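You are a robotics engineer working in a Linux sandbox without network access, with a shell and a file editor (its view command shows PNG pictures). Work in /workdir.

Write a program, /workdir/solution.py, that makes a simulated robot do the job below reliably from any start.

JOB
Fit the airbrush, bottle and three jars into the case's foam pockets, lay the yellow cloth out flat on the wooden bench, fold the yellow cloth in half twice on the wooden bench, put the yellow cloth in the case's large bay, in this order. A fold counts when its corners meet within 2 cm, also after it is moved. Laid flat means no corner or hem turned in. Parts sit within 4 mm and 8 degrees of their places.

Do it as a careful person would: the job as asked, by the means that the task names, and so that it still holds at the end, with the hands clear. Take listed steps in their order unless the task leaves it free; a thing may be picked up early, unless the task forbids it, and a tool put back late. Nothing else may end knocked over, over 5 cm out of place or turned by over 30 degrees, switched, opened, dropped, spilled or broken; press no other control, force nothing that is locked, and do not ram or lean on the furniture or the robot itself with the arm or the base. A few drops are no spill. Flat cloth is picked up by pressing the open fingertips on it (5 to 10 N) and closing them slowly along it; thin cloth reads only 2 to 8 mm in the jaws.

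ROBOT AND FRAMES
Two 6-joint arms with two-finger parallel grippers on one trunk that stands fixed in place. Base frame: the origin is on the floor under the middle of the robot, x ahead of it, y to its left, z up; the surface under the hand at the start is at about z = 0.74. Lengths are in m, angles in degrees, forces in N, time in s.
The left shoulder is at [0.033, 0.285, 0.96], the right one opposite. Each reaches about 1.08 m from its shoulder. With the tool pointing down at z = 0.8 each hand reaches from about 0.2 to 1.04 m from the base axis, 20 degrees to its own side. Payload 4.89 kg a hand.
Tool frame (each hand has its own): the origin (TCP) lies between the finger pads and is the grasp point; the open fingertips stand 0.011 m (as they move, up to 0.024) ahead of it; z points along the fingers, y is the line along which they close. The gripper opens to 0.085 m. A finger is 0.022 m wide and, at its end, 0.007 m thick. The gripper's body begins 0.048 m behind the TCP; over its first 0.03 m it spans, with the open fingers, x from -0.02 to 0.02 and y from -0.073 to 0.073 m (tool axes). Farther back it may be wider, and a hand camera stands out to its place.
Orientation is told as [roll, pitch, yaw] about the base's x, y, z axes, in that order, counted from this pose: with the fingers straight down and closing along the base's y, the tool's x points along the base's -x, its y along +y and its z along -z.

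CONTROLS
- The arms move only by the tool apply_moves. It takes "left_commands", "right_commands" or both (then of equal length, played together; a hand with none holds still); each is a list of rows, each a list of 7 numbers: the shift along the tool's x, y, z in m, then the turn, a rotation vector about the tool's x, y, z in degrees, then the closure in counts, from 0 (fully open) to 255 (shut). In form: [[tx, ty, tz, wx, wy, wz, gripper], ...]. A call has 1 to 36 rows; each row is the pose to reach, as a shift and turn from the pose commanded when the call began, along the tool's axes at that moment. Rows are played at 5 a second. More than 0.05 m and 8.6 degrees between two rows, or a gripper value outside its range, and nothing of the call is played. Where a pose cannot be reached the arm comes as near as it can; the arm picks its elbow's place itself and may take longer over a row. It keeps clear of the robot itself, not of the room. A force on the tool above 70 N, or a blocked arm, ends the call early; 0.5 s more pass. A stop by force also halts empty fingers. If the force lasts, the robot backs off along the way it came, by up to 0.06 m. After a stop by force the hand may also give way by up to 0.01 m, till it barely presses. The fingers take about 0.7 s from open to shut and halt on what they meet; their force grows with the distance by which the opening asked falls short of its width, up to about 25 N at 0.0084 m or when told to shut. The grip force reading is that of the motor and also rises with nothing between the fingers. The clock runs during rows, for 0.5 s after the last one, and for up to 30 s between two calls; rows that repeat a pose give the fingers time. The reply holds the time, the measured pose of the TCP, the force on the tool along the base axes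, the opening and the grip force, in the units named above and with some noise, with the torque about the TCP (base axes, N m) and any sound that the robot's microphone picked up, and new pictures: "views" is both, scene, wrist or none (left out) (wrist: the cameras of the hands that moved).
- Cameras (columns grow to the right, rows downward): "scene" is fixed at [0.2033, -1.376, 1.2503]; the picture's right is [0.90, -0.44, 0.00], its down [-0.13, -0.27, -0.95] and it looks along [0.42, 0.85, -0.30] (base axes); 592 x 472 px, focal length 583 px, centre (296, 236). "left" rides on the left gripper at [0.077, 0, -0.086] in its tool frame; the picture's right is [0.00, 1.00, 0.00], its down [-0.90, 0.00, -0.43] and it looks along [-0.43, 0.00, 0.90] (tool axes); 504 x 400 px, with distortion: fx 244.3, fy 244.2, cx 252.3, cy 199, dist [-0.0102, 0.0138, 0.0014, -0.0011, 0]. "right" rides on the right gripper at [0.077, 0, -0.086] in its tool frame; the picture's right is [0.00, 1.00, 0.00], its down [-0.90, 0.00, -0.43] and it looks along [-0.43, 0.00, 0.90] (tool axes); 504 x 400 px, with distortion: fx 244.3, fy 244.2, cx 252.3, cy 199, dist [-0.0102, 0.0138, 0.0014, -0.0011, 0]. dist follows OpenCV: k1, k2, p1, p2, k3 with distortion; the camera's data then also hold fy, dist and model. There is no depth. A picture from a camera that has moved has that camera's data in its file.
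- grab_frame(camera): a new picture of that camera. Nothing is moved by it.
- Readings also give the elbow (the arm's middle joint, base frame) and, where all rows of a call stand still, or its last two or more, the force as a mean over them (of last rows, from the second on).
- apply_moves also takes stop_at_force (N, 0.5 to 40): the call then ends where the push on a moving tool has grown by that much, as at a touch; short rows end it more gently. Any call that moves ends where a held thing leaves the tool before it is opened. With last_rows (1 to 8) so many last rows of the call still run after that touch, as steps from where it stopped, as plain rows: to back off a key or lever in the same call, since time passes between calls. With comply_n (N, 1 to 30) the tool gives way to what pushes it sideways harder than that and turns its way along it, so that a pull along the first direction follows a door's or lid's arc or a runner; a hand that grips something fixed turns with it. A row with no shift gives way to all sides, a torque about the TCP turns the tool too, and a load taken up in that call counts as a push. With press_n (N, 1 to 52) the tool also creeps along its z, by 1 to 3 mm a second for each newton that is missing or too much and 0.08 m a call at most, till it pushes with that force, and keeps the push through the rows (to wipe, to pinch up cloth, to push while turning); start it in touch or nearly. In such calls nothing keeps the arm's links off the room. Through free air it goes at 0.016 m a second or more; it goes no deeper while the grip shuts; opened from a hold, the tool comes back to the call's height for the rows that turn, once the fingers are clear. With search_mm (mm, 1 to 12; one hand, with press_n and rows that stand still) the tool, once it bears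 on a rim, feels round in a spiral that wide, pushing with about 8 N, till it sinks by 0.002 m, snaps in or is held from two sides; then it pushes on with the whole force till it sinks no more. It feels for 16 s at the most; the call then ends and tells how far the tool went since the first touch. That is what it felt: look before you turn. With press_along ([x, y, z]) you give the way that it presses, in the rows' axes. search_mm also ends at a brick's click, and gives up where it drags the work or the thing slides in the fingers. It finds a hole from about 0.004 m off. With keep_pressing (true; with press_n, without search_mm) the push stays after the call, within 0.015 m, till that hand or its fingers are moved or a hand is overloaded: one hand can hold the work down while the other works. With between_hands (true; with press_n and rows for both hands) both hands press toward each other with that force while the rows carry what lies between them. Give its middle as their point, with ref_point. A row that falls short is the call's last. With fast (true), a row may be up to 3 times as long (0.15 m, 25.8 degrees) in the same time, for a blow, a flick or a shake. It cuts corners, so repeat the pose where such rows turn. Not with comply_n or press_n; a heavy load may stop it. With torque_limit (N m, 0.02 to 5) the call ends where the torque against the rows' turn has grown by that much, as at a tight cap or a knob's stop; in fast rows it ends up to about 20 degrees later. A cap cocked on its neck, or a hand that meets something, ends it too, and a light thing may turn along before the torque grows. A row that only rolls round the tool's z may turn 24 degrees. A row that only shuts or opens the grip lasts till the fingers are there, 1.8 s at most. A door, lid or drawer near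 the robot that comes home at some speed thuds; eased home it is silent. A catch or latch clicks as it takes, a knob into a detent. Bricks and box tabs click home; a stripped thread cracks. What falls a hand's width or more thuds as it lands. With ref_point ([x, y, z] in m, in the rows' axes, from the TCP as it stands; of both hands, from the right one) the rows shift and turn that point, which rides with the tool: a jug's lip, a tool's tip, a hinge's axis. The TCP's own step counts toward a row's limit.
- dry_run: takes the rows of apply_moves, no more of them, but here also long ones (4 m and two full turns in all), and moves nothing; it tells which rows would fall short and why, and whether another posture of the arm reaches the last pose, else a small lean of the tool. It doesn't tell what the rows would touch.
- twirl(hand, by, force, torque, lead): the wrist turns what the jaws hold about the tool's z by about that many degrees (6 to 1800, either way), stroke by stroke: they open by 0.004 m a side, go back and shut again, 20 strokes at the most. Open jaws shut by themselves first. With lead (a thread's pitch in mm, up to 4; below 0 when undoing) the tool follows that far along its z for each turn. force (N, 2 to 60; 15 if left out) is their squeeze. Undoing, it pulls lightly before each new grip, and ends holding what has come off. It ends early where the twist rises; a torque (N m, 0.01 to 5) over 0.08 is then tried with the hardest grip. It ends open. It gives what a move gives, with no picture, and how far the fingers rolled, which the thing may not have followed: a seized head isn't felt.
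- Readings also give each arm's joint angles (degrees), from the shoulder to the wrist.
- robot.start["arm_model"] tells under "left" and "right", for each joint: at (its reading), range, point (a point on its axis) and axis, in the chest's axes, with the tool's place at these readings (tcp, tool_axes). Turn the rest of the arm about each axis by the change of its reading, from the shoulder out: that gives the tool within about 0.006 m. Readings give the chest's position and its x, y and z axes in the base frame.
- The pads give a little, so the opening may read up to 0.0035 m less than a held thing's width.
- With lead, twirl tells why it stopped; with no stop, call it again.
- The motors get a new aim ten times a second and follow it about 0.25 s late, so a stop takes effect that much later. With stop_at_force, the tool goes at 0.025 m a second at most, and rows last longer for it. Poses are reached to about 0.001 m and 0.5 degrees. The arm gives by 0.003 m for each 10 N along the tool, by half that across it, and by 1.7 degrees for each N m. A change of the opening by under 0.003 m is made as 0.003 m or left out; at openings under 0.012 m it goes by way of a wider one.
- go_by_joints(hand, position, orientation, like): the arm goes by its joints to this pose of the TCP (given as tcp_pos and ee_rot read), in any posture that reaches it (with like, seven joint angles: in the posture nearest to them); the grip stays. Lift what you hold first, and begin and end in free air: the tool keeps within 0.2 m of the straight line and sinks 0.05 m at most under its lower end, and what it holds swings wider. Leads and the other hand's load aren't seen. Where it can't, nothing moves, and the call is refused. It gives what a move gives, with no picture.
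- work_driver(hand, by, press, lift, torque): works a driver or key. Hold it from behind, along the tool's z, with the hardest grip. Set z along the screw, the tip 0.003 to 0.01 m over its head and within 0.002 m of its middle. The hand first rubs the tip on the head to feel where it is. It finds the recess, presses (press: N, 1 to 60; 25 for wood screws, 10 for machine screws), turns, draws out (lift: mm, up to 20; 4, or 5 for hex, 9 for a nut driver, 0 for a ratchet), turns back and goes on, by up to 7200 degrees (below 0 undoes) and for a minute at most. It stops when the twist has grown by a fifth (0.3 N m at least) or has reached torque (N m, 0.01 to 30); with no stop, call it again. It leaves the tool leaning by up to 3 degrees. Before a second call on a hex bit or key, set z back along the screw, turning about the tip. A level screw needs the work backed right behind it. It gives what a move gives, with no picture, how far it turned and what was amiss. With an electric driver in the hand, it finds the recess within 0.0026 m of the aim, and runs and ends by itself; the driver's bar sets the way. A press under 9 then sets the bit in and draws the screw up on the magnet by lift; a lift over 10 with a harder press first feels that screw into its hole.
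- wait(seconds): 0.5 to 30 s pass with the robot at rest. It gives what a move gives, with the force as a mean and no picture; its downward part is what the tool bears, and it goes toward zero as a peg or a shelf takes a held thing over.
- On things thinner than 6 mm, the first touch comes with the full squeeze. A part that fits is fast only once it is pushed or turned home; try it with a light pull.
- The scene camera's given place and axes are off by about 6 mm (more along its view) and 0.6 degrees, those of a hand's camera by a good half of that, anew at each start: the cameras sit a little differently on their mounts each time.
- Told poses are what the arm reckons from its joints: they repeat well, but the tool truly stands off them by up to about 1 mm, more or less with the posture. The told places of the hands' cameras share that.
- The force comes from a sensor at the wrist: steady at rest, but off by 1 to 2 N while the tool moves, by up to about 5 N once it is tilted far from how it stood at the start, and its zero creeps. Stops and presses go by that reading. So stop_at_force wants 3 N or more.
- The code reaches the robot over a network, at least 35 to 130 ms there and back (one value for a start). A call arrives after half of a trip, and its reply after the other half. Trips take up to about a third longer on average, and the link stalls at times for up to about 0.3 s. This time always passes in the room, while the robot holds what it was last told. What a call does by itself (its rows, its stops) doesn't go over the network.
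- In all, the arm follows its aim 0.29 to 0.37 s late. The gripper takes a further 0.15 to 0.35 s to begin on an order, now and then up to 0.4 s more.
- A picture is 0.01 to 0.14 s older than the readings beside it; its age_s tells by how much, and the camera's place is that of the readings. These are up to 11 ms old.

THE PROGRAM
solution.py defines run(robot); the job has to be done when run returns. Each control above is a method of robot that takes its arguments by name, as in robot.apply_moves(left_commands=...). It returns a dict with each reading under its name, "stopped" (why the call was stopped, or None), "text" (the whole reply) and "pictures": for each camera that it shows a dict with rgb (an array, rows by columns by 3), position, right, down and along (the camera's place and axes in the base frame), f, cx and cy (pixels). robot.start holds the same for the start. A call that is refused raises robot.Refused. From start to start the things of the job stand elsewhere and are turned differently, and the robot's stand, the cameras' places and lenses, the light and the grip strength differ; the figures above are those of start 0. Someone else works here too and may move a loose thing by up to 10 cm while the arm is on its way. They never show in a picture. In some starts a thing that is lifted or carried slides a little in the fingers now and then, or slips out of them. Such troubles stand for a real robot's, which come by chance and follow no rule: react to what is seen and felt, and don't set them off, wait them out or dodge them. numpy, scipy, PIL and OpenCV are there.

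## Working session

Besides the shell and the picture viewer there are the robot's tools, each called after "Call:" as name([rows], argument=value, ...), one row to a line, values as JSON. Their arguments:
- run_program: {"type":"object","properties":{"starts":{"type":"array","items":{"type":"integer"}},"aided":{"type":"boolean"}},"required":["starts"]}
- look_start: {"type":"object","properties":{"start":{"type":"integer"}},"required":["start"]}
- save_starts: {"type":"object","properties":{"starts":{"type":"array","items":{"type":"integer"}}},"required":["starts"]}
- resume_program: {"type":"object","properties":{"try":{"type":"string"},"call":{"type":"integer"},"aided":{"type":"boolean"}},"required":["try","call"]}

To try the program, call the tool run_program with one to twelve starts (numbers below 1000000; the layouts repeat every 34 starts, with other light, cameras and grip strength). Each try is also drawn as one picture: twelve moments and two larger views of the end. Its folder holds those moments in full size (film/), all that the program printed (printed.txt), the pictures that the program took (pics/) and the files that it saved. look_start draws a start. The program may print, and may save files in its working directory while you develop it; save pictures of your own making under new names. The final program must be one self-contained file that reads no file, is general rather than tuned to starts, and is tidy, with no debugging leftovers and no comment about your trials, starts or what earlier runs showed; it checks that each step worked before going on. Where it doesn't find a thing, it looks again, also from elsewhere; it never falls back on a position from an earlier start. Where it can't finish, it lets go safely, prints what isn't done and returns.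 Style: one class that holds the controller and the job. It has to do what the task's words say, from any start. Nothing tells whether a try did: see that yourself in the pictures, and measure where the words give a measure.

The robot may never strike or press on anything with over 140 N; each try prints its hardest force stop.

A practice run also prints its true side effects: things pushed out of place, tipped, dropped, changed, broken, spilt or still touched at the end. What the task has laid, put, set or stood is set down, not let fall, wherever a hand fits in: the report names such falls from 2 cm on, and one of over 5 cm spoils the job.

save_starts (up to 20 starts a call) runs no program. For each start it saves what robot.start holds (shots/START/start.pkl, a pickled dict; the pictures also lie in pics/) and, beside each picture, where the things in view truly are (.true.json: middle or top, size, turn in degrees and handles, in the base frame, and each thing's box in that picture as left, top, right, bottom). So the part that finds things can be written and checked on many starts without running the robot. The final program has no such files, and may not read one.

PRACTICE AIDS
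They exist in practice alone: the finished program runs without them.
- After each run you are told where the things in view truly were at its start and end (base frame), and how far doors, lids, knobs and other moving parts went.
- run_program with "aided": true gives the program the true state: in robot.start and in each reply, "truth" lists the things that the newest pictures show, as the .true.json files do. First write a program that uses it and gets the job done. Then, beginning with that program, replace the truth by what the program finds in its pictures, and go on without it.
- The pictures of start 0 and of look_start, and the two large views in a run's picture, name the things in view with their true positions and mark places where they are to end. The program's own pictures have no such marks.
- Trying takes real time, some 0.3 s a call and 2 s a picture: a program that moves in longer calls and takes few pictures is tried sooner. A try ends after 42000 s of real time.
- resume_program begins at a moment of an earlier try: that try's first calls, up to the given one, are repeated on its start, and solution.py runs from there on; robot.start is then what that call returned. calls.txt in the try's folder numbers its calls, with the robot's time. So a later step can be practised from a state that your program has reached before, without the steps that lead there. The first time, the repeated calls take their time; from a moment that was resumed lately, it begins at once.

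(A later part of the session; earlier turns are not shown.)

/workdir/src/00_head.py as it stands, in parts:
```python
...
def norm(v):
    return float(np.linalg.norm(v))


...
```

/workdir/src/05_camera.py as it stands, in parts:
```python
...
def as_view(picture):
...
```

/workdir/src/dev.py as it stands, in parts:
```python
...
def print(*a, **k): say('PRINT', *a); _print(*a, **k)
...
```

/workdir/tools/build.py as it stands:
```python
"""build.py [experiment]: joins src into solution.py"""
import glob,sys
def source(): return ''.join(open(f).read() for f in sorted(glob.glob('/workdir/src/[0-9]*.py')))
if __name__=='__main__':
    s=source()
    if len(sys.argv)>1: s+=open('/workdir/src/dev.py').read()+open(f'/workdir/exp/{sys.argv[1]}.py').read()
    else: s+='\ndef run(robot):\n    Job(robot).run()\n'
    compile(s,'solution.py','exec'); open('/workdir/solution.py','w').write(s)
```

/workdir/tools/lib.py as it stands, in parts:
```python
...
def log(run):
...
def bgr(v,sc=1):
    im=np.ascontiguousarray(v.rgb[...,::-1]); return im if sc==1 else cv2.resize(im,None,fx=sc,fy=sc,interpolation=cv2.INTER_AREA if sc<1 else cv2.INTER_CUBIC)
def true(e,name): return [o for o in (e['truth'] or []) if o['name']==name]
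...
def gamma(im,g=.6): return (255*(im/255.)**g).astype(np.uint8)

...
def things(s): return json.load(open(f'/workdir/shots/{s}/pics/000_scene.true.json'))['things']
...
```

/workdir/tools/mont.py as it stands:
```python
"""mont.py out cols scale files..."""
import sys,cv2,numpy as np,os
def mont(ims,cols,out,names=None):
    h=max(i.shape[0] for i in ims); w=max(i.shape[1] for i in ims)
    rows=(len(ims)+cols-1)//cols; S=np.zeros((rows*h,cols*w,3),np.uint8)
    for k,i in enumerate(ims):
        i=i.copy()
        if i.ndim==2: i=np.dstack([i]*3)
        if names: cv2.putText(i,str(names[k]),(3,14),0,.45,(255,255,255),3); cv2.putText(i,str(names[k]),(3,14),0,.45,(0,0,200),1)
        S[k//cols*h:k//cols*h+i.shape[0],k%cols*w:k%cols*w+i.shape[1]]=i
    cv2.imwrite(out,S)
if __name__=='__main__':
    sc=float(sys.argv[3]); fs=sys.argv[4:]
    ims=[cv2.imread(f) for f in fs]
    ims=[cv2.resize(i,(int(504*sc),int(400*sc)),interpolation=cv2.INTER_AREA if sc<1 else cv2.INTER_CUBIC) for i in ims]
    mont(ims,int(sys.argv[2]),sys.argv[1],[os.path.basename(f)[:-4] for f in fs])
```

```bash
cd /workdir && grep -n -E "^(PRINT|TAKE|TOOK|SEARCH|INSPECT|LOWER|SITS|EMPTY)" runs/013_start15/dev.txt | cut -c1-200 | head -70
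```

```text
19:EMPTY 0
20:EMPTY 1
21:EMPTY 2
22:EMPTY 3
23:EMPTY 4
24:SEARCH 0 ['jar 0.88 at [0.448 0.514 0.771] tilt 0 err [-0.8 -3.   0. ] true tilt 0', 'airbrush 0.86 at [0.376 0.405 0.755] tilt 0 err [ 0.2 -2.2  1. ] true tilt 10', 'jar 0.80 at [0.499 0.579 0.756
30:INSPECT [0.376 0.405 0.755] ['airbrush 0.88 at [0.376 0.406 0.755] tilt 0 err [-0.5 -0.6  1. ] true tilt 10']
31:TAKE airbrush 0.88 at [0.376 0.406 0.755] tilt 0 err [-0.5 -0.6  1. ] true tilt 10 left slant 0 gap 0.011
39:TOOK 0.0132
44:LOWER -0.5 [ 0.8 -0.1  0.2]
53:INSPECT [0.641 0.03  0.747] ['airbrush 0.82 at [0.643 0.028 0.747] tilt 0 err [ 1.9 -0.6  0. ] true tilt 2']
54:TAKE airbrush 0.82 at [0.643 0.028 0.747] tilt 0 err [ 1.9 -0.6  0. ] true tilt 2 right slant 0 gap 0.011
62:TOOK 0.0128
68:LOWER -1.3 [ 0.1 -0.4  0.2]
77:SITS 0 None
83:INSPECT [0.598 0.284 0.76 ] ['bottle 0.84 at [0.594 0.285 0.76 ] tilt 90 err [-1.7 -1.6  0.5] true tilt 90']
84:TAKE bottle 0.84 at [0.594 0.285 0.76 ] tilt 90 err [-1.7 -1.6  0.5] true tilt 90 left slant 45 gap 0.026
92:TOOK 0.0372
97:LOWER 1.0 [-1.6 -1.9 -1.1]
105:INSPECT [0.601 0.01  0.782] ['bottle 0.87 at [0.602 0.01  0.782] tilt 0 err [1.8 0.4 0. ] true tilt 0']
106:TAKE bottle 0.87 at [0.602 0.01  0.782] tilt 0 err [1.8 0.4 0. ] true tilt 0 right slant 0 gap 0.063
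113:TOOK 0.0372
119:LOWER -1.3 [ 0.7 -0.2  0.1]
128:SITS 1 None
134:INSPECT [0.448 0.514 0.771] ['jar 0.75 at [0.448 0.516 0.771] tilt 0 err [-1.5 -0.8  0. ] true tilt 0']
135:TAKE jar 0.75 at [0.448 0.516 0.771] tilt 0 err [-1.5 -0.8  0. ] true tilt 0 left slant 0 gap 0.043
143:TOOK 0.0312
149:LOWER 8.3 [ 0.5 -0.8 -0.9]
159:SITS 2 None
165:INSPECT [0.499 0.579 0.756] ['jar 0.82 at [0.5   0.581 0.756] tilt 90 err [ 0.  -2.1  0. ] true tilt 90']
166:TAKE jar 0.82 at [0.5   0.581 0.756] tilt 90 err [ 0.  -2.1  0. ] true tilt 90 left slant 110 gap 0.025
174:TOOK 0.0316
176:PRINT trying again: the jar was lost on the way
188:EMPTY 3
189:EMPTY 4
190:SEARCH 0 ['jar 0.82 at [0.443 0.637 0.756] tilt 90 err [-2.  -3.2  0. ] true tilt 90', 'jar 0.75 at [0.659 0.482 0.756] tilt 90 err [-0.3 -0.8  0. ] true tilt 90']
196:INSPECT [0.443 0.637 0.756] ['jar 0.86 at [0.445 0.638 0.756] tilt 90 err [-0.3 -1.6  0. ] true tilt 90']
203:INSPECT [0.659 0.482 0.756] ['jar 0.73 at [0.659 0.482 0.756] tilt 90 err [ 0.2 -1.2  0. ] true tilt 90']
204:TAKE jar 0.73 at [0.659 0.482 0.756] tilt 90 err [ 0.2 -1.2  0. ] true tilt 90 left slant 110 gap 0.018
212:TOOK 0.032
217:LOWER 0.6 [ 0.4 -1.1  0.1]
226:INSPECT [0.638 0.01  0.756] ['jar 0.77 at [0.641 0.011 0.756] tilt 90 err [1.9 0.8 0. ] true tilt 90']
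227:TAKE jar 0.77 at [0.641 0.011 0.756] tilt 90 err [1.9 0.8 0. ] true tilt 90 left slant 55 gap 0.018
235:TOOK 0.0312
240:LOWER -1.5 [-2.2 -1.8 -1.6]
249:INSPECT [0.601 0.01  0.763] ['jar 0.74 at [0.603 0.011 0.763] tilt 0 err [1.7 0.5 0. ] true tilt 0']
250:TAKE jar 0.74 at [0.603 0.011 0.763] tilt 0 err [1.7 0.5 0. ] true tilt 0 right slant 0 gap 0.061
258:TOOK 0.0312
260:PRINT trying again: the jar was lost on the way
275:EMPTY 3
276:EMPTY 4
277:SEARCH 0 ['jar 0.81 at [0.443 0.637 0.756] tilt 90 err [-2.  -2.9  0. ] true tilt 90', 'jar 0.70 at [ 0.522 -0.042  0.756] tilt 90 err [ 4.4 -2.8  0. ] true tilt 90']
283:INSPECT [0.443 0.637 0.756] ['jar 0.86 at [0.445 0.639 0.756] tilt 90 err [ 0.  -1.5  0. ] true tilt 90']
290:INSPECT [ 0.522 -0.042  0.756] ['jar 0.88 at [ 0.519 -0.039  0.756] tilt 90 err [1.2 0.  0. ] true tilt 90']
291:TAKE jar 0.88 at [ 0.519 -0.039  0.756] tilt 90 err [1.2 0.  0. ] true tilt 90 right slant 45 gap 0.015
299:TOOK 0.0316
304:LOWER 0.6 [0.8 2.3 0.8]
313:INSPECT [0.621 0.01  0.763] ['jar 0.67 at [0.619 0.008 0.763] tilt 0 err [-0.6 -0.6  0. ] true tilt 0']
314:TAKE jar 0.67 at [0.619 0.008 0.763] tilt 0 err [-0.6 -0.6  0. ] true tilt 0 right slant 0 gap 0.060
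322:TOOK 0.0316
328:LOWER 9.8 [1.  3.  0.9]
338:SITS 3 None
344:INSPECT [0.445 0.639 0.756] ['jar 0.87 at [0.445 0.639 0.756] tilt 90 err [ 0.1 -1.4  0. ] true tilt 90']
351:INSPECT [0.445 0.639 0.756] ['jar 0.87 at [0.445 0.638 0.756] tilt 90 err [ 0.  -1.6  0. ] true tilt 90']
358:INSPECT [0.445 0.638 0.756] ['jar 0.86 at [0.445 0.638 0.756] tilt 90 err [ 0.  -1.7  0. ] true tilt 90']
365:INSPECT [0.445 0.638 0.756] ['jar 0.86 at [0.445 0.638 0.756] tilt 90 err [ 0.1 -1.6  0. ] true tilt 90']
372:INSPECT [0.445 0.638 0.756] ['jar 0.86 at [0.445 0.638 0.756] tilt 90 err [ 0.1 -1.6  0. ] true tilt 90']
379:INSPECT [0.445 0.638 0.756] ['jar 0.86 at [0.445 0.638 0.756] tilt 90 err [-0.2 -1.8  0. ] true tilt 90']
386:INSPECT [0.445 0.638 0.756] ['jar 0.84 at [0.445 0.638 0.756] tilt 90 err [ 0.  -1.8  0. ] true tilt 90']
393:INSPECT [0.445 0.638 0.756] ['jar 0.87 at [0.445 0.638 0.756] tilt 90 err [ 0.1 -1.6  0. ] true tilt 90']
```

```bash
cd /workdir && sed -n '166,178p;250,262p' runs/013_start15/dev.txt | cut -c1-260; cat > /tmp/v.py <<'E'
exec(open('/workdir/tools/lib.py').read())
L=log('013_start15')
idx=[i for i,e in enumerate(L) if 'inspect' in e['tag']][-2:]
ims=[gamma(bgr(as_view(L[i]['pic']))) for i in idx]+[cv2.resize(gamma(bgr(as_view([e for e in L if e['cam']=='scene'][-1]['pic']))),(504,400))]
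cv2.imwrite('/workdir/v/a.png',np.hstack(ims))
print(true(L[idx[0]],'mixing jar'))
print([ (o['name'],o.get('centre'),o.get('size')) for o in things(15)])
E
rm -f v/a.png; python3 /tmp/v.py
```

```text
TAKE jar 0.82 at [0.5   0.581 0.756] tilt 90 err [ 0.  -2.1  0. ] true tilt 90 left slant 110 gap 0.025
   [172 298/874] l [0.4537, 0.5656, 0.8902] [13.9, 2.6, -30.1] w=0.0852 F=[0.1, -0.5, -0.4] move rise lee 0.061 
   [173 301/880] l [0.5021, 0.5487, 0.8904] [0.3, -19.9, 93.5] w=0.0564 F=[-1.2, -0.5, -0.2] | r [0.4, -0.5597, 1.02] [0.3, 0.0, 20.1] w=0.0852 F=[0.4, -0.1, -0.4] move hurry lee 0.062 
   [174 303/884] l [0.5022, 0.5489, 0.8357] [-0.1, -19.6, 93.6] w=0.0564 F=[-0.8, -0.7, -0.6] move come lee 0.077 
  look 39 left take take call 176
   [177 308/895] l [0.5008, 0.5732, 0.7703] [-0.1, -19.6, 93.6] w=0.0564 F=[-1.0, -0.7, 0.0] move go lee 0.051 
   [178 311/900] l [0.5005, 0.573, 0.7703] [-0.3, -20.0, 93.7] w=0.0316 F=[0.0, -1.0, 0.0] jaws take lee 0.052 
   [179 312/902] l [0.5005, 0.573, 0.7703] [-0.3, -20.0, 93.7] w=0.0316 F=[-0.4, -0.9, 0.2] jaws take lee 0.051 
TOOK 0.0316
   [180 314/910] l [0.5179, 0.5077, 0.8778] [11.6, -13.8, 60.2] w=0.0 F=[-0.9, -0.5, 0.0] move bring lee 0.061 stopped in row 9 (left hand): the held thing left the tool; the comman heard: thud
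PRINT trying again: the jar was lost on the way
   [181 315/914] l [0.5173, 0.5076, 0.8899] [11.4, -13.7, 60.2] w=0.0 F=[-0.8, -1.4, -0.7] move rise lee 0.098 
   [182 317/919] l [0.4011, 0.3594, 1.0701] [0.1, -0.1, 0.0] w=0.0848 F=[0.1, -0.5, -0.6] | r [0.3997, -0.1598, 1.0701] [-0.1, -0.3, 0.1] w=0.0852 F=[0.1, -0.6, -0.4] move hurry lee 0.103 
TAKE jar 0.74 at [0.603 0.011 0.763] tilt 0 err [1.7 0.5 0. ] true tilt 0 right slant 0 gap 0.061
   [260 459/1303] r [0.5663, -0.0099, 0.8907] [0.1, 0.3, 29.6] w=0.0852 F=[0.6, -0.2, -1.5] move rise lee 0.151 
   [261 460/1305] l [0.4203, 0.4199, 1.0201] [-0.1, 0.2, -45.2] w=0.0456 F=[0.2, -0.6, -0.8] | r [0.6018, 0.0105, 0.8897] [0.0, 0.0, 30.1] w=0.0564 F=[0.3, -0.5, -0.7] move hurry lee 0.121 
   [262 462/1308] r [0.6039, 0.0105, 0.8532] [0.0, 0.0, 30.1] w=0.0564 F=[0.6, 0.1, -0.1] move come lee 0.125 
  look 58 right take take call 264
   [265 468/1321] r [0.6027, 0.0102, 0.783] [0.0, 0.0, 30.1] w=0.0564 F=[1.1, -0.4, -0.2] move go lee 0.064 
   [266 470/1330] r [0.6027, 0.0102, 0.7831] [0.0, 0.0, 30.1] w=0.0312 F=[1.2, -0.4, -0.2] jaws take lee 0.064 
   [267 471/1332] r [0.6027, 0.0102, 0.7831] [0.0, 0.0, 30.1] w=0.0312 F=[0.9, -0.7, -0.4] jaws take lee 0.064 
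TOOK 0.0312
   [268 474/1343] r [0.4989, -0.1157, 0.8774] [0.2, -0.2, -46.5] w=0.002 F=[0.8, -0.5, -0.8] move bring lee 0.076 stopped in row 15 (right hand): the held thing left the tool; the comm
PRINT trying again: the jar was lost on the way
   [269 475/1345] r [0.4988, -0.1157, 0.8772] [0.1, -0.2, -46.3] w=0.0 F=[0.6, -0.1, -0.7] move put_down lee 0.138 
   [270 481/1356] r [0.4988, -0.1154, 0.7684] [0.1, -0.2, -46.3] w=0.0 F=[0.9, -0.3, -0.1] move put_down lee 0.028 
[{'name': 'mixing jar', 'centre': [0.44, -0.183, 0.775], 'size': [0.032, 0.032, 0.046], 'yaw': -37.0, 'tilt': 0, 'foot_top_z': [0.752, 0.798]}, {'name': 'mixing jar', 'centre': [0.445, 0.64, 0.756], 'size': [0.032, 0.032, 0.046], 'yaw': -73.0, 'tilt': 90, 'foot_top_z': [0.734, 0.778]}, {'name': 'mixing jar', 'centre': [0.443, -0.24, 0.775], 'size': [0.032, 0.032, 0.046], 'yaw': -142.0, 'tilt': 0, 'foot_top_z': [0.752, 0.798]}]
[('airbrush case', [0.509, -0.21, 0.755], [0.24, 0.344, 0.03]), ('airbrush', [0.376, 0.407, 0.754], [0.15, 0.064, 0.016]), ('mixing jar', [0.659, 0.483, 0.756], [0.032, 0.032, 0.046]), ('mixing jar', [0.5, 0.583, 0.756], [0.032, 0.032, 0.046]), ('mixing jar', [0.449, 0.517, 0.771], [0.032, 0.032, 0.046]), ('cleaner bottle', [0.596, 0.287, 0.759], [0.039, 0.039, 0.084]), ('yellow cloth', [0.486, 0.148, 0.77], None), ('wooden bench', None, [1.19, 0.79]), ("case's large bay", None, [0.232, 0.204]), ('airbrush board', [0.498, 0.445, 0.744], [0.2, 0.24, 0.008]), ('teal club t-shirt', [0.797, 0.482, 0.784], None)]
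```

View /workdir/v/a.png

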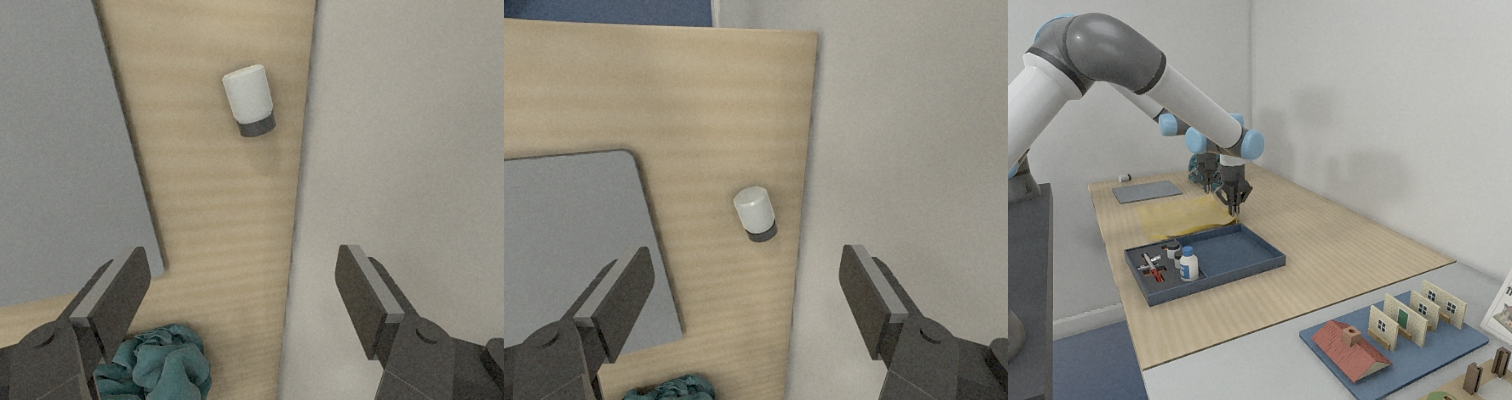

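```bash
cd /workdir && grep -n -E "^(JAR|BOTTLE|AIRBRUSH|KINDS|PLACES|RING)|grip_at|def " src/09_parts.py src/08_things.py src/07_edges.py | head -60; sed -n '/^def from_above/,/^def /p' src/08_things.py; cat tools/ed.py tools/dry2.py tools/fake.py /tmp/t.py tools/story.sh
```

```text
src/09_parts.py:1:def solid(origin, axis, *profile):
src/09_parts.py:9:JAR = Record(name="jar", mark="dark", mark_at=np.array([0, 0, 0.042]), mark_size=0.024, radius=0.016, length=0.046,
src/09_parts.py:10:             grip_at=np.array([0, 0, 0.02]), hang=0.048, solids=[
src/09_parts.py:13:BOTTLE = Record(name="bottle", mark="blue", mark_at=np.array([0, 0, 0.078]), mark_size=0.02, radius=0.0195, length=0.084,
src/09_parts.py:14:                grip_at=np.array([0, 0, 0.036]), hang=0.062, solids=[
src/09_parts.py:17:AIRBRUSH = Record(name="airbrush", mark="red", mark_at=np.array([0.042, 0, 0]), mark_size=0.03, radius=0.007, length=0.15,
src/09_parts.py:18:                  grip_at=np.array([0.022, 0, 0]), hang=0.032, solids=[
src/09_parts.py:24:KINDS = (AIRBRUSH, BOTTLE, JAR)
src/09_parts.py:25:PLACES = [(AIRBRUSH, np.array([-0.005, -0.1296, POCKET_FLOOR + AIRBRUSH.radius]))] + [
src/09_parts.py:27:RING = np.array([toward(a) for a in range(0, 360, 15)])
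src/09_parts.py:30:def part_outline(kind, eye):
src/09_parts.py:66:def add_marks(view):
src/09_parts.py:79:def pick(image, pixels):
src/09_parts.py:86:def part_scores(kind, views, places, R):
src/09_parts.py:104:def right_colours(kind, views, p, R):
src/09_parts.py:123:def mark_spots(kind, view, top):
src/09_parts.py:136:def resting_turns(kind):
src/09_parts.py:144:def refine_part(kind, views, p, R, spread=(0.004, 0.004, 0.004, 2.0)):
src/09_parts.py:151:        def pose(x):
src/09_parts.py:155:        def model(x):
src/09_parts.py:164:def middle_of(part):
src/09_parts.py:168:def lying(part):
src/09_parts.py:172:def part_box(part):
src/09_parts.py:181:def part_bodies(part):
src/09_parts.py:187:def find_parts(kind, views, top, wanted):
src/09_parts.py:214:def distinct(parts):
src/08_things.py:1:def from_above(views, mark, z, grid):
src/08_things.py:12:def best_match(maps, stencils, yaws, grid):
src/08_things.py:25:def within(x, y, size, margin=0.0):
src/08_things.py:29:def framed(size):
src/08_things.py:34:def find_bench(views, top):
src/08_things.py:44:def find_board(views, top, grid):
src/08_things.py:50:def find_heap(views, mark, top, height, grid):
src/08_things.py:59:def spot_case(views, top, grid):
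src/08_things.py:69:def case_boxes(frame):
src/08_things.py:80:def case_outline(eye):
src/08_things.py:94:def fit_case(views, top, guess, reaches):
src/08_things.py:101:    def model(x):
src/07_edges.py:1:def along_lines(lines, step):
src/07_edges.py:11:def edge_normals(view, points, ways):
src/07_edges.py:18:def edges_near(image, pixels, normals, reach, signed=True):
src/07_edges.py:30:def fit_edges(model, guess, spread, reaches, faint, signed=True):
src/07_edges.py:55:def remounted(view, error):
src/07_edges.py:61:def mount_error(views):
src/07_edges.py:77:def in_tool_axes(view, pose):
def from_above(views, mark, z, grid):
    """The mean, over the views, of what mark gives for each pixel, on a level grid; NaN where none of them sees it."""
    points = grid + z * UP
    total, weights = 0.0, 0.0
    for view in views:
        pixels, line = project(view, points), points - view.origin
        weight = (sample(view.seen, pixels) > 0.99) * (line @ view.axes[:, 2] > 0.02) * (line[..., 2] ** 2 / (line ** 2).sum(axis=-1)) ** 3
        total, weights = total + weight * sample(mark(view), pixels), weights + weight
    return np.where(weights > 0.01, total / np.maximum(weights, 1e-6), np.nan)


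def best_match(maps, stencils, yaws, grid):
def sub(f,a,b,n=1):
    f='/workdir/src/'+f if '/' not in f else f
    s=open(f).read(); assert s.count(a)>=1,(f,a); open(f,'w').write(s.replace(a,b,n))
def cut(f,a,b,new):
    f='/workdir/src/'+f if '/' not in f else f
    s=open(f).read(); i=s.index(a); k=s.index(b,i) if b else len(s); open(f,'w').write(s[:i]+new+s[k:])
"""Plans the whole cloth job on a kinematic stand-in with made-up cloth shapes."""
exec(open('/workdir/tools/lib.py').read()); from fake import Fake; import time,traceback
def poly_shape(C):
    C=np.array(C)*[1,1,0]; rim=along_lines(np.stack([C,np.roll(C,-1,0)],1),.0016)[0]
    g=np.stack(np.mgrid[0:1.3:SHAPE_STEP,-.7:.7:SHAPE_STEP,0:1],-1)[:,:,0]; m=np.zeros(g.shape[:2],np.uint8)
    cv2.fillPoly(m,[np.int32((C[:,:2]+[0,.7])/SHAPE_STEP)[:,::-1]],1); m=m>0
    return Record(rim=rim,sure=np.ones(len(rim),bool),inner=g[m],middle=g[m].mean(0),area=m.sum()*SHAPE_STEP**2)
def rect_at(mid,yaw,l,w): return mid+np.array([(1,1,0),(-1,1,0),(-1,-1,0),(1,-1,0)])*[l/2,w/2,0]@turn(UP,yaw).T
hanging_tip=lambda v,r:Record(length=.41,grip=np.array([-.07,-.01,.388]),along=toward(85),miss=0)
class Dry(Job):
    def __init__(s,n):
        super().__init__(Fake(n)); T=things(n); get=lambda k:[o for o in T if o['name']==k][0]; b=get('wooden bench')['top']
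        s.bench=Record(near=b[0]-.395,far=b[0]+.395,left=b[1]+.595,right=b[1]-.595); o=get('airbrush case')
        s.case=at_height(o['centre'],.74),turn(UP,o['yaw']); s.boxes['case']=box_at(o['centre'],o['yaw'],CASE_SIZE,.7715)
        o=get('airbrush board'); s.boxes['board']=box_at(o['centre'],o['yaw'],BOARD_SIZE,.748); s.boxes['shirt']=box_at([b[0]+.11,b[1]+.387],0,[.25,.26],.81,.1)
        s.homes={k:x.middle for k,x in s.boxes.items()}; s.packed=set(range(5)); s.cloth_at=at_height(get('yellow cloth')['centre'],.74)
        s.C=s.cloth_at+.08*RING; s.out=[]; s.n=0; s.bad=[]; s.state=0
    def survey(s): pass
    def look(s,c): return Record(origin=np.zeros(3),axes=np.eye(3))
    def see_cloth(s,*a,**k):
        hand,(pose,)=s.over(s.cloth_at,s.top+(a[0] if a else .41),(-.01,)); s.come({hand:pose},FULL_OPENING); return poly_shape(s.C)
    def push(s,name,away): m=s.boxes[name].middle; super().push(name,away); s.out.append(f'push {name} {norm(s.boxes[name].middle-m):.3f}')
    def drag(s,lay):
        super().drag(lay); f=sys._getframe(1).f_code.co_name; o=toward(lay.out); a=toward(lay.out+90); back=lay.end-lay.depth*o
        s.out.append(f"{f[:4]}{len(lay.hold)}:{lay.out:.0f}/{lay.swing:.0f}{'L'*(lay.lean>0)} {1000*getattr(lay,'gap',0):.0f}")
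        if f=='open_out': s.C=[lay.end+.233*a,lay.end-.233*a,lay.end-.233*o]
        if f=='spread':
            s.n+=1; s.C=rect_at(back+.165*o,lay.out,.33,.33)
            if s.n<3: k=(2,0)[s.n-1]; C=s.C; s.C=[c for i in range(4) for c in ([C[i]] if i!=k else [C[i]+.06*unit(C[i-1]-C[i]),C[i]+.06*unit(C[(i+1)%4]-C[i])])]
        if f=='fold': s.state+=1; s.C=rect_at(back+.0825*o,lay.out,.165,.33/s.state)
        if f=='stow': s.C=rect_at(back+.0825*o,lay.out,.165,.165)
    def play(s,poses,closures=None,**o):
        lee=s.leeway(poses)
        if lee<.003: s.bad.append(([sys._getframe(k).f_code.co_name for k in(2,3,4)],round(lee,3)))
        return super().play(poses,closures,**o)
for n in map(int,sys.argv[1:]):
    j=Dry(n); t=time.process_time()
    try: j.make_room(); j.put_cloth_away()
    except Exception: print(traceback.format_exc()[-500:])
    print(n,round(j.reading['clock']),'cpu',round(time.process_time()-t),' | '.join(j.out)[:260],str(j.bad)[:300])
"""Runs solution.py against a kinematic stand-in (no physics) to catch slips in the code."""
import pickle,json,sys,os,numpy as np
from scipy.spatial.transform import Rotation as Ro
class Fake:
    class Refused(Exception): pass
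    def __init__(s,n,pics=None):
        s.start=pickle.load(open(f'/workdir/shots/{n}/start.pkl','rb')); s.start['truth']=json.load(open(f'/workdir/shots/{n}/pics/000_scene.true.json'))['things']
        s.r={k:v for k,v in s.start.items() if k not in('pictures','arm_model')}; s.r['text']=''; s.r['stopped']=None
    def apply_moves(s,left_commands=None,right_commands=None,fast=False,**k):
        D=np.diag([-1.,1,-1])
        for h,c in(('left',left_commands),('right',right_commands)):
            if c is None: continue
            a=np.array([[0]*7]+c); m=3 if fast else 1
            assert len(c)<=36 and np.linalg.norm(np.diff(a[:,:3],axis=0),axis=1).max()<=.05*m,('step',np.linalg.norm(np.diff(a[:,:3],axis=0),axis=1).max())
            rs=Ro.from_rotvec(a[:,3:6],degrees=True); t=np.degrees((rs[:-1].inv()*rs[1:]).magnitude()).max(); assert t<=8.6*m,('turn',t)
            R=Ro.from_euler('xyz',s.r[h+'_ee_rot'],degrees=True).as_matrix()@D
            s.r[h+'_tcp_pos']=(s.r[h+'_tcp_pos']+R@a[-1,:3]).round(4).tolist()
            s.r[h+'_ee_rot']=Ro.from_matrix(R@rs[-1].as_matrix()@D).as_euler('xyz',degrees=True).round(1).tolist()
            s.r[h+'_gripper_width']=round(max(.0853*(1-a[-1,6]/255),.002),4); n=len(c)
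        s.r['clock']+=n*.2+.6
        return dict(s.r)
    def wait(s,seconds): s.r['clock']+=seconds; return dict(s.r)
    def grab_frame(s,camera): return dict(pictures=s.start['pictures'],truth=s.start['truth'],text='',stopped=None)
import sys; sys.path.insert(0,'/workdir/tools')
from fake import Fake
exec(open('/workdir/solution.py').read())
src=open('/workdir/tools/dry2.py').read()
exec(src[src.index('def poly_shape'):src.index('class Dry')])
things=lambda s: json.load(open(f'/workdir/shots/{s}/pics/000_scene.true.json'))['things']
_see=Job.see_cloth; _drag=Job.drag
def see(s,*a,**k): s.look('left'); return poly_shape(s.C)
Job.see_cloth=see
def drag(s,lay):
    _drag(s,lay); f=sys._getframe(2).f_code.co_name; o=toward(lay.out); a=toward(lay.out+90); back=lay.end-lay.depth*o
    if f=='open_out': s.C=[lay.end+.233*a,lay.end-.233*a,lay.end-.233*o]
    if f=='spread': s.C=rect_at(back+.165*o,lay.out,.33,.33)
    if f=='fold': s.st+=1; s.C=rect_at(back+.0825*o,lay.out,.165,.33/s.st)
    if f=='stow': s.C=rect_at(back+.0825*o,lay.out,.165,.165)
Job.drag=drag
def pack(s):
    T=things(3); get=lambda k:[o for o in T if o['name']==k][0]; b=get('wooden bench')['top']
    s.bench=Record(near=b[0]-.395,far=b[0]+.395,left=b[1]+.595,right=b[1]-.595); o=get('airbrush case')
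    s.case=at_height(o['centre'],.74),turn(UP,o['yaw']); s.boxes['case']=box_at(o['centre'],o['yaw'],CASE_SIZE,.7715)
    o=get('airbrush board'); s.boxes['board']=box_at(o['centre'],o['yaw'],BOARD_SIZE,.748); s.boxes['shirt']=box_at([b[0]+.11,b[1]+.387],0,[.25,.26],.81,.1)
    s.homes={k:x.middle for k,x in s.boxes.items()}; s.packed=set(range(5)); s.cloth_at=at_height(get('yellow cloth')['centre'],.74); s.C=s.cloth_at+.08*RING; s.st=0
Job.pack=pack; Job.calibrate=lambda s:None; Job.survey=lambda s:None
run(Fake(3))
#!/bin/bash
# story.sh run start... : compact cloth story
r=$1; shift
for s in "$@"; do echo "=== $s"; sed -n '/PRINT packed/,$p' runs/${r}_start$s/dev.txt | grep -E "^(${P:-SHAPE|TRUE seen|NEAT|PINCH|TIP|TOOKTIP|STRETCH|DRAG|PRINT})" | sed -E 's/array//g; s/np.float64//g; s/ +/ /g; s/\[ /[/g; s/([^0-9])0\./\1./g; s/\. / /g; s/\.\]/]/g; s/\.0,/,/g; s/\.0\]/]/g; s/ tips.*//; s/ grip.*true/ true/; s/ blunt.*//; s/TRUE seen //; s/\[.left., .right.\]/LR/; s/end \[[^]]*\] //; s/ sure 1.00//; s/\[\(.*\)\] //' | tr '\n' '~' | sed -E 's/~open/ open/g; s/~NEAT/ NEAT/g; s/ (l|r) c[0-9] \[[^]]*\] w=[0-9.]*~TOOKTIP/ TOOK/g' | tr '~' '\n' | cut -c1-${W:-175}; done
```

```bash
cd /workdir && ls runs/013_start5 | head; cat > /tmp/m.py <<'E'
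exec(open('/workdir/tools/lib.py').read())
for d in sorted(glob.glob('/workdir/runs/01[013]_start*')):
    L=log(os.path.basename(d)); last={}; out=[]
    for i,e in enumerate(L):
        for o in e['truth'] or []:
            if o['name'] in('airbrush case','airbrush board','teal club t-shirt') or (o['name']=='yellow cloth' and not any('bite' in x['tag'] or 'pinched' in x['tag'] for x in L[:i+1])):
                c=np.array(o['centre'])
                if o['name'] in last and norm(c-last[o['name']])>.006: out.append((i,o['name'][-5:],int(1000*norm(c-last[o['name']])),e['tag'][:22]))
                last[o['name']]=c
    print(os.path.basename(d),out,[l.strip()[20:] for l in open(d+'/dev.txt') if 'has moved' in l or 'lost on' in l or 'slipped' in l])
E
python3 /tmp/m.py
```

```text
calls.txt
dev.txt
film
film.png
log2.pkl
pics
printed.txt
solution.py
010_start0 [(60, ' case', 6, 'look bring'), (124, ' case', 22, 'look bring'), (157, ' case', 23, 'look bring'), (184, ' case', 22, 'look bring'), (204, 'cloth', 11, 'look bring'), (231, ' case', 15, 'look bring'), (254, ' case', 15, 'look bring'), (270, ' case', 20, 'look bring'), (282, ' case', 26, 'look bring'), (295, ' case', 6, 'look bring'), (308, ' case', 7, 'look bring'), (309, ' case', 8, 'look bring'), (321, ' case', 6, 'look bring'), (334, ' case', 7, 'look bring')] []
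010_start1 [] []
010_start2 [(69, ' case', 11, 'look bring'), (82, ' case', 8, 'look bring'), (94, ' case', 9, 'look bring')] []
010_start3 [(48, ' case', 6, 'look bring'), (60, ' case', 9, 'look bring'), (61, ' case', 8, 'look bring'), (79, 'cloth', 15, 'look bring'), (85, ' case', 6, 'look bring'), (86, ' case', 10, 'look close_up')] []
010_start5 [(40, ' case', 35, 'look bring'), (60, ' case', 23, 'look bring'), (82, ' case', 37, 'look bring'), (98, ' case', 25, 'look bring'), (114, ' case', 32, 'look bring'), (130, ' case', 29, 'look bring'), (146, ' case', 35, 'look bring')] []
010_start7 [(43, ' case', 6, 'look bring'), (69, ' case', 7, 'look bring'), (94, ' case', 6, 'look bring'), (107, ' case', 6, 'look bring'), (241, ' case', 9, 'look bring'), (242, ' case', 7, 'look bring'), (293, ' case', 6, 'look bring'), (294, ' case', 6, 'look bring'), (307, ' case', 7, 'look bring'), (319, ' case', 8, 'look bring'), (320, ' case', 7, 'look bring'), (396, ' case', 6, 'look bring'), (410, ' case', 9, 'look bring'), (449, ' case', 6, 'look bring')] []
011_start0 [] []
011_start1 [] []
011_start13 [] ['the jar has moved', 'the jar was lost on the way']
011_start17 [] []
011_start2 [] ['the jar has moved', 'the jar was lost on the way', 'the jar was lost on the way', 'the jar has moved']
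011_start8 [] ['the jar has moved']
013_start1 [(67, 'board', 39, 'sweep survey'), (73, ' case', 40, 'sweep survey')] []
013_start10 [(89, 'board', 34, 'sweep survey')] ['the bottle was lost on the way', 'the jar was lost on the way']
013_start11 [(47, 'board', 34, 'sweep survey')] []
013_start12 [] ['the case has moved']
013_start14 [(72, 'board', 36, 'sweep survey')] ['the jar has moved']
013_start15 [] ['the jar was lost on the way', 'the jar was lost on the way']
013_start3 [(50, 'cloth', 7, 'bring set_down')] ['the jar has moved']
013_start4 [] []
013_start5 [(45, 'board', 37, 'sweep survey'), (49, ' case', 29, 'sweep survey')] []
013_start6 [] []
013_start7 [(59, 'board', 35, 'sweep survey')] []
013_start9 [(55, 'board', 37, 'sweep survey'), (61, ' case', 39, 'sweep survey')] []
```

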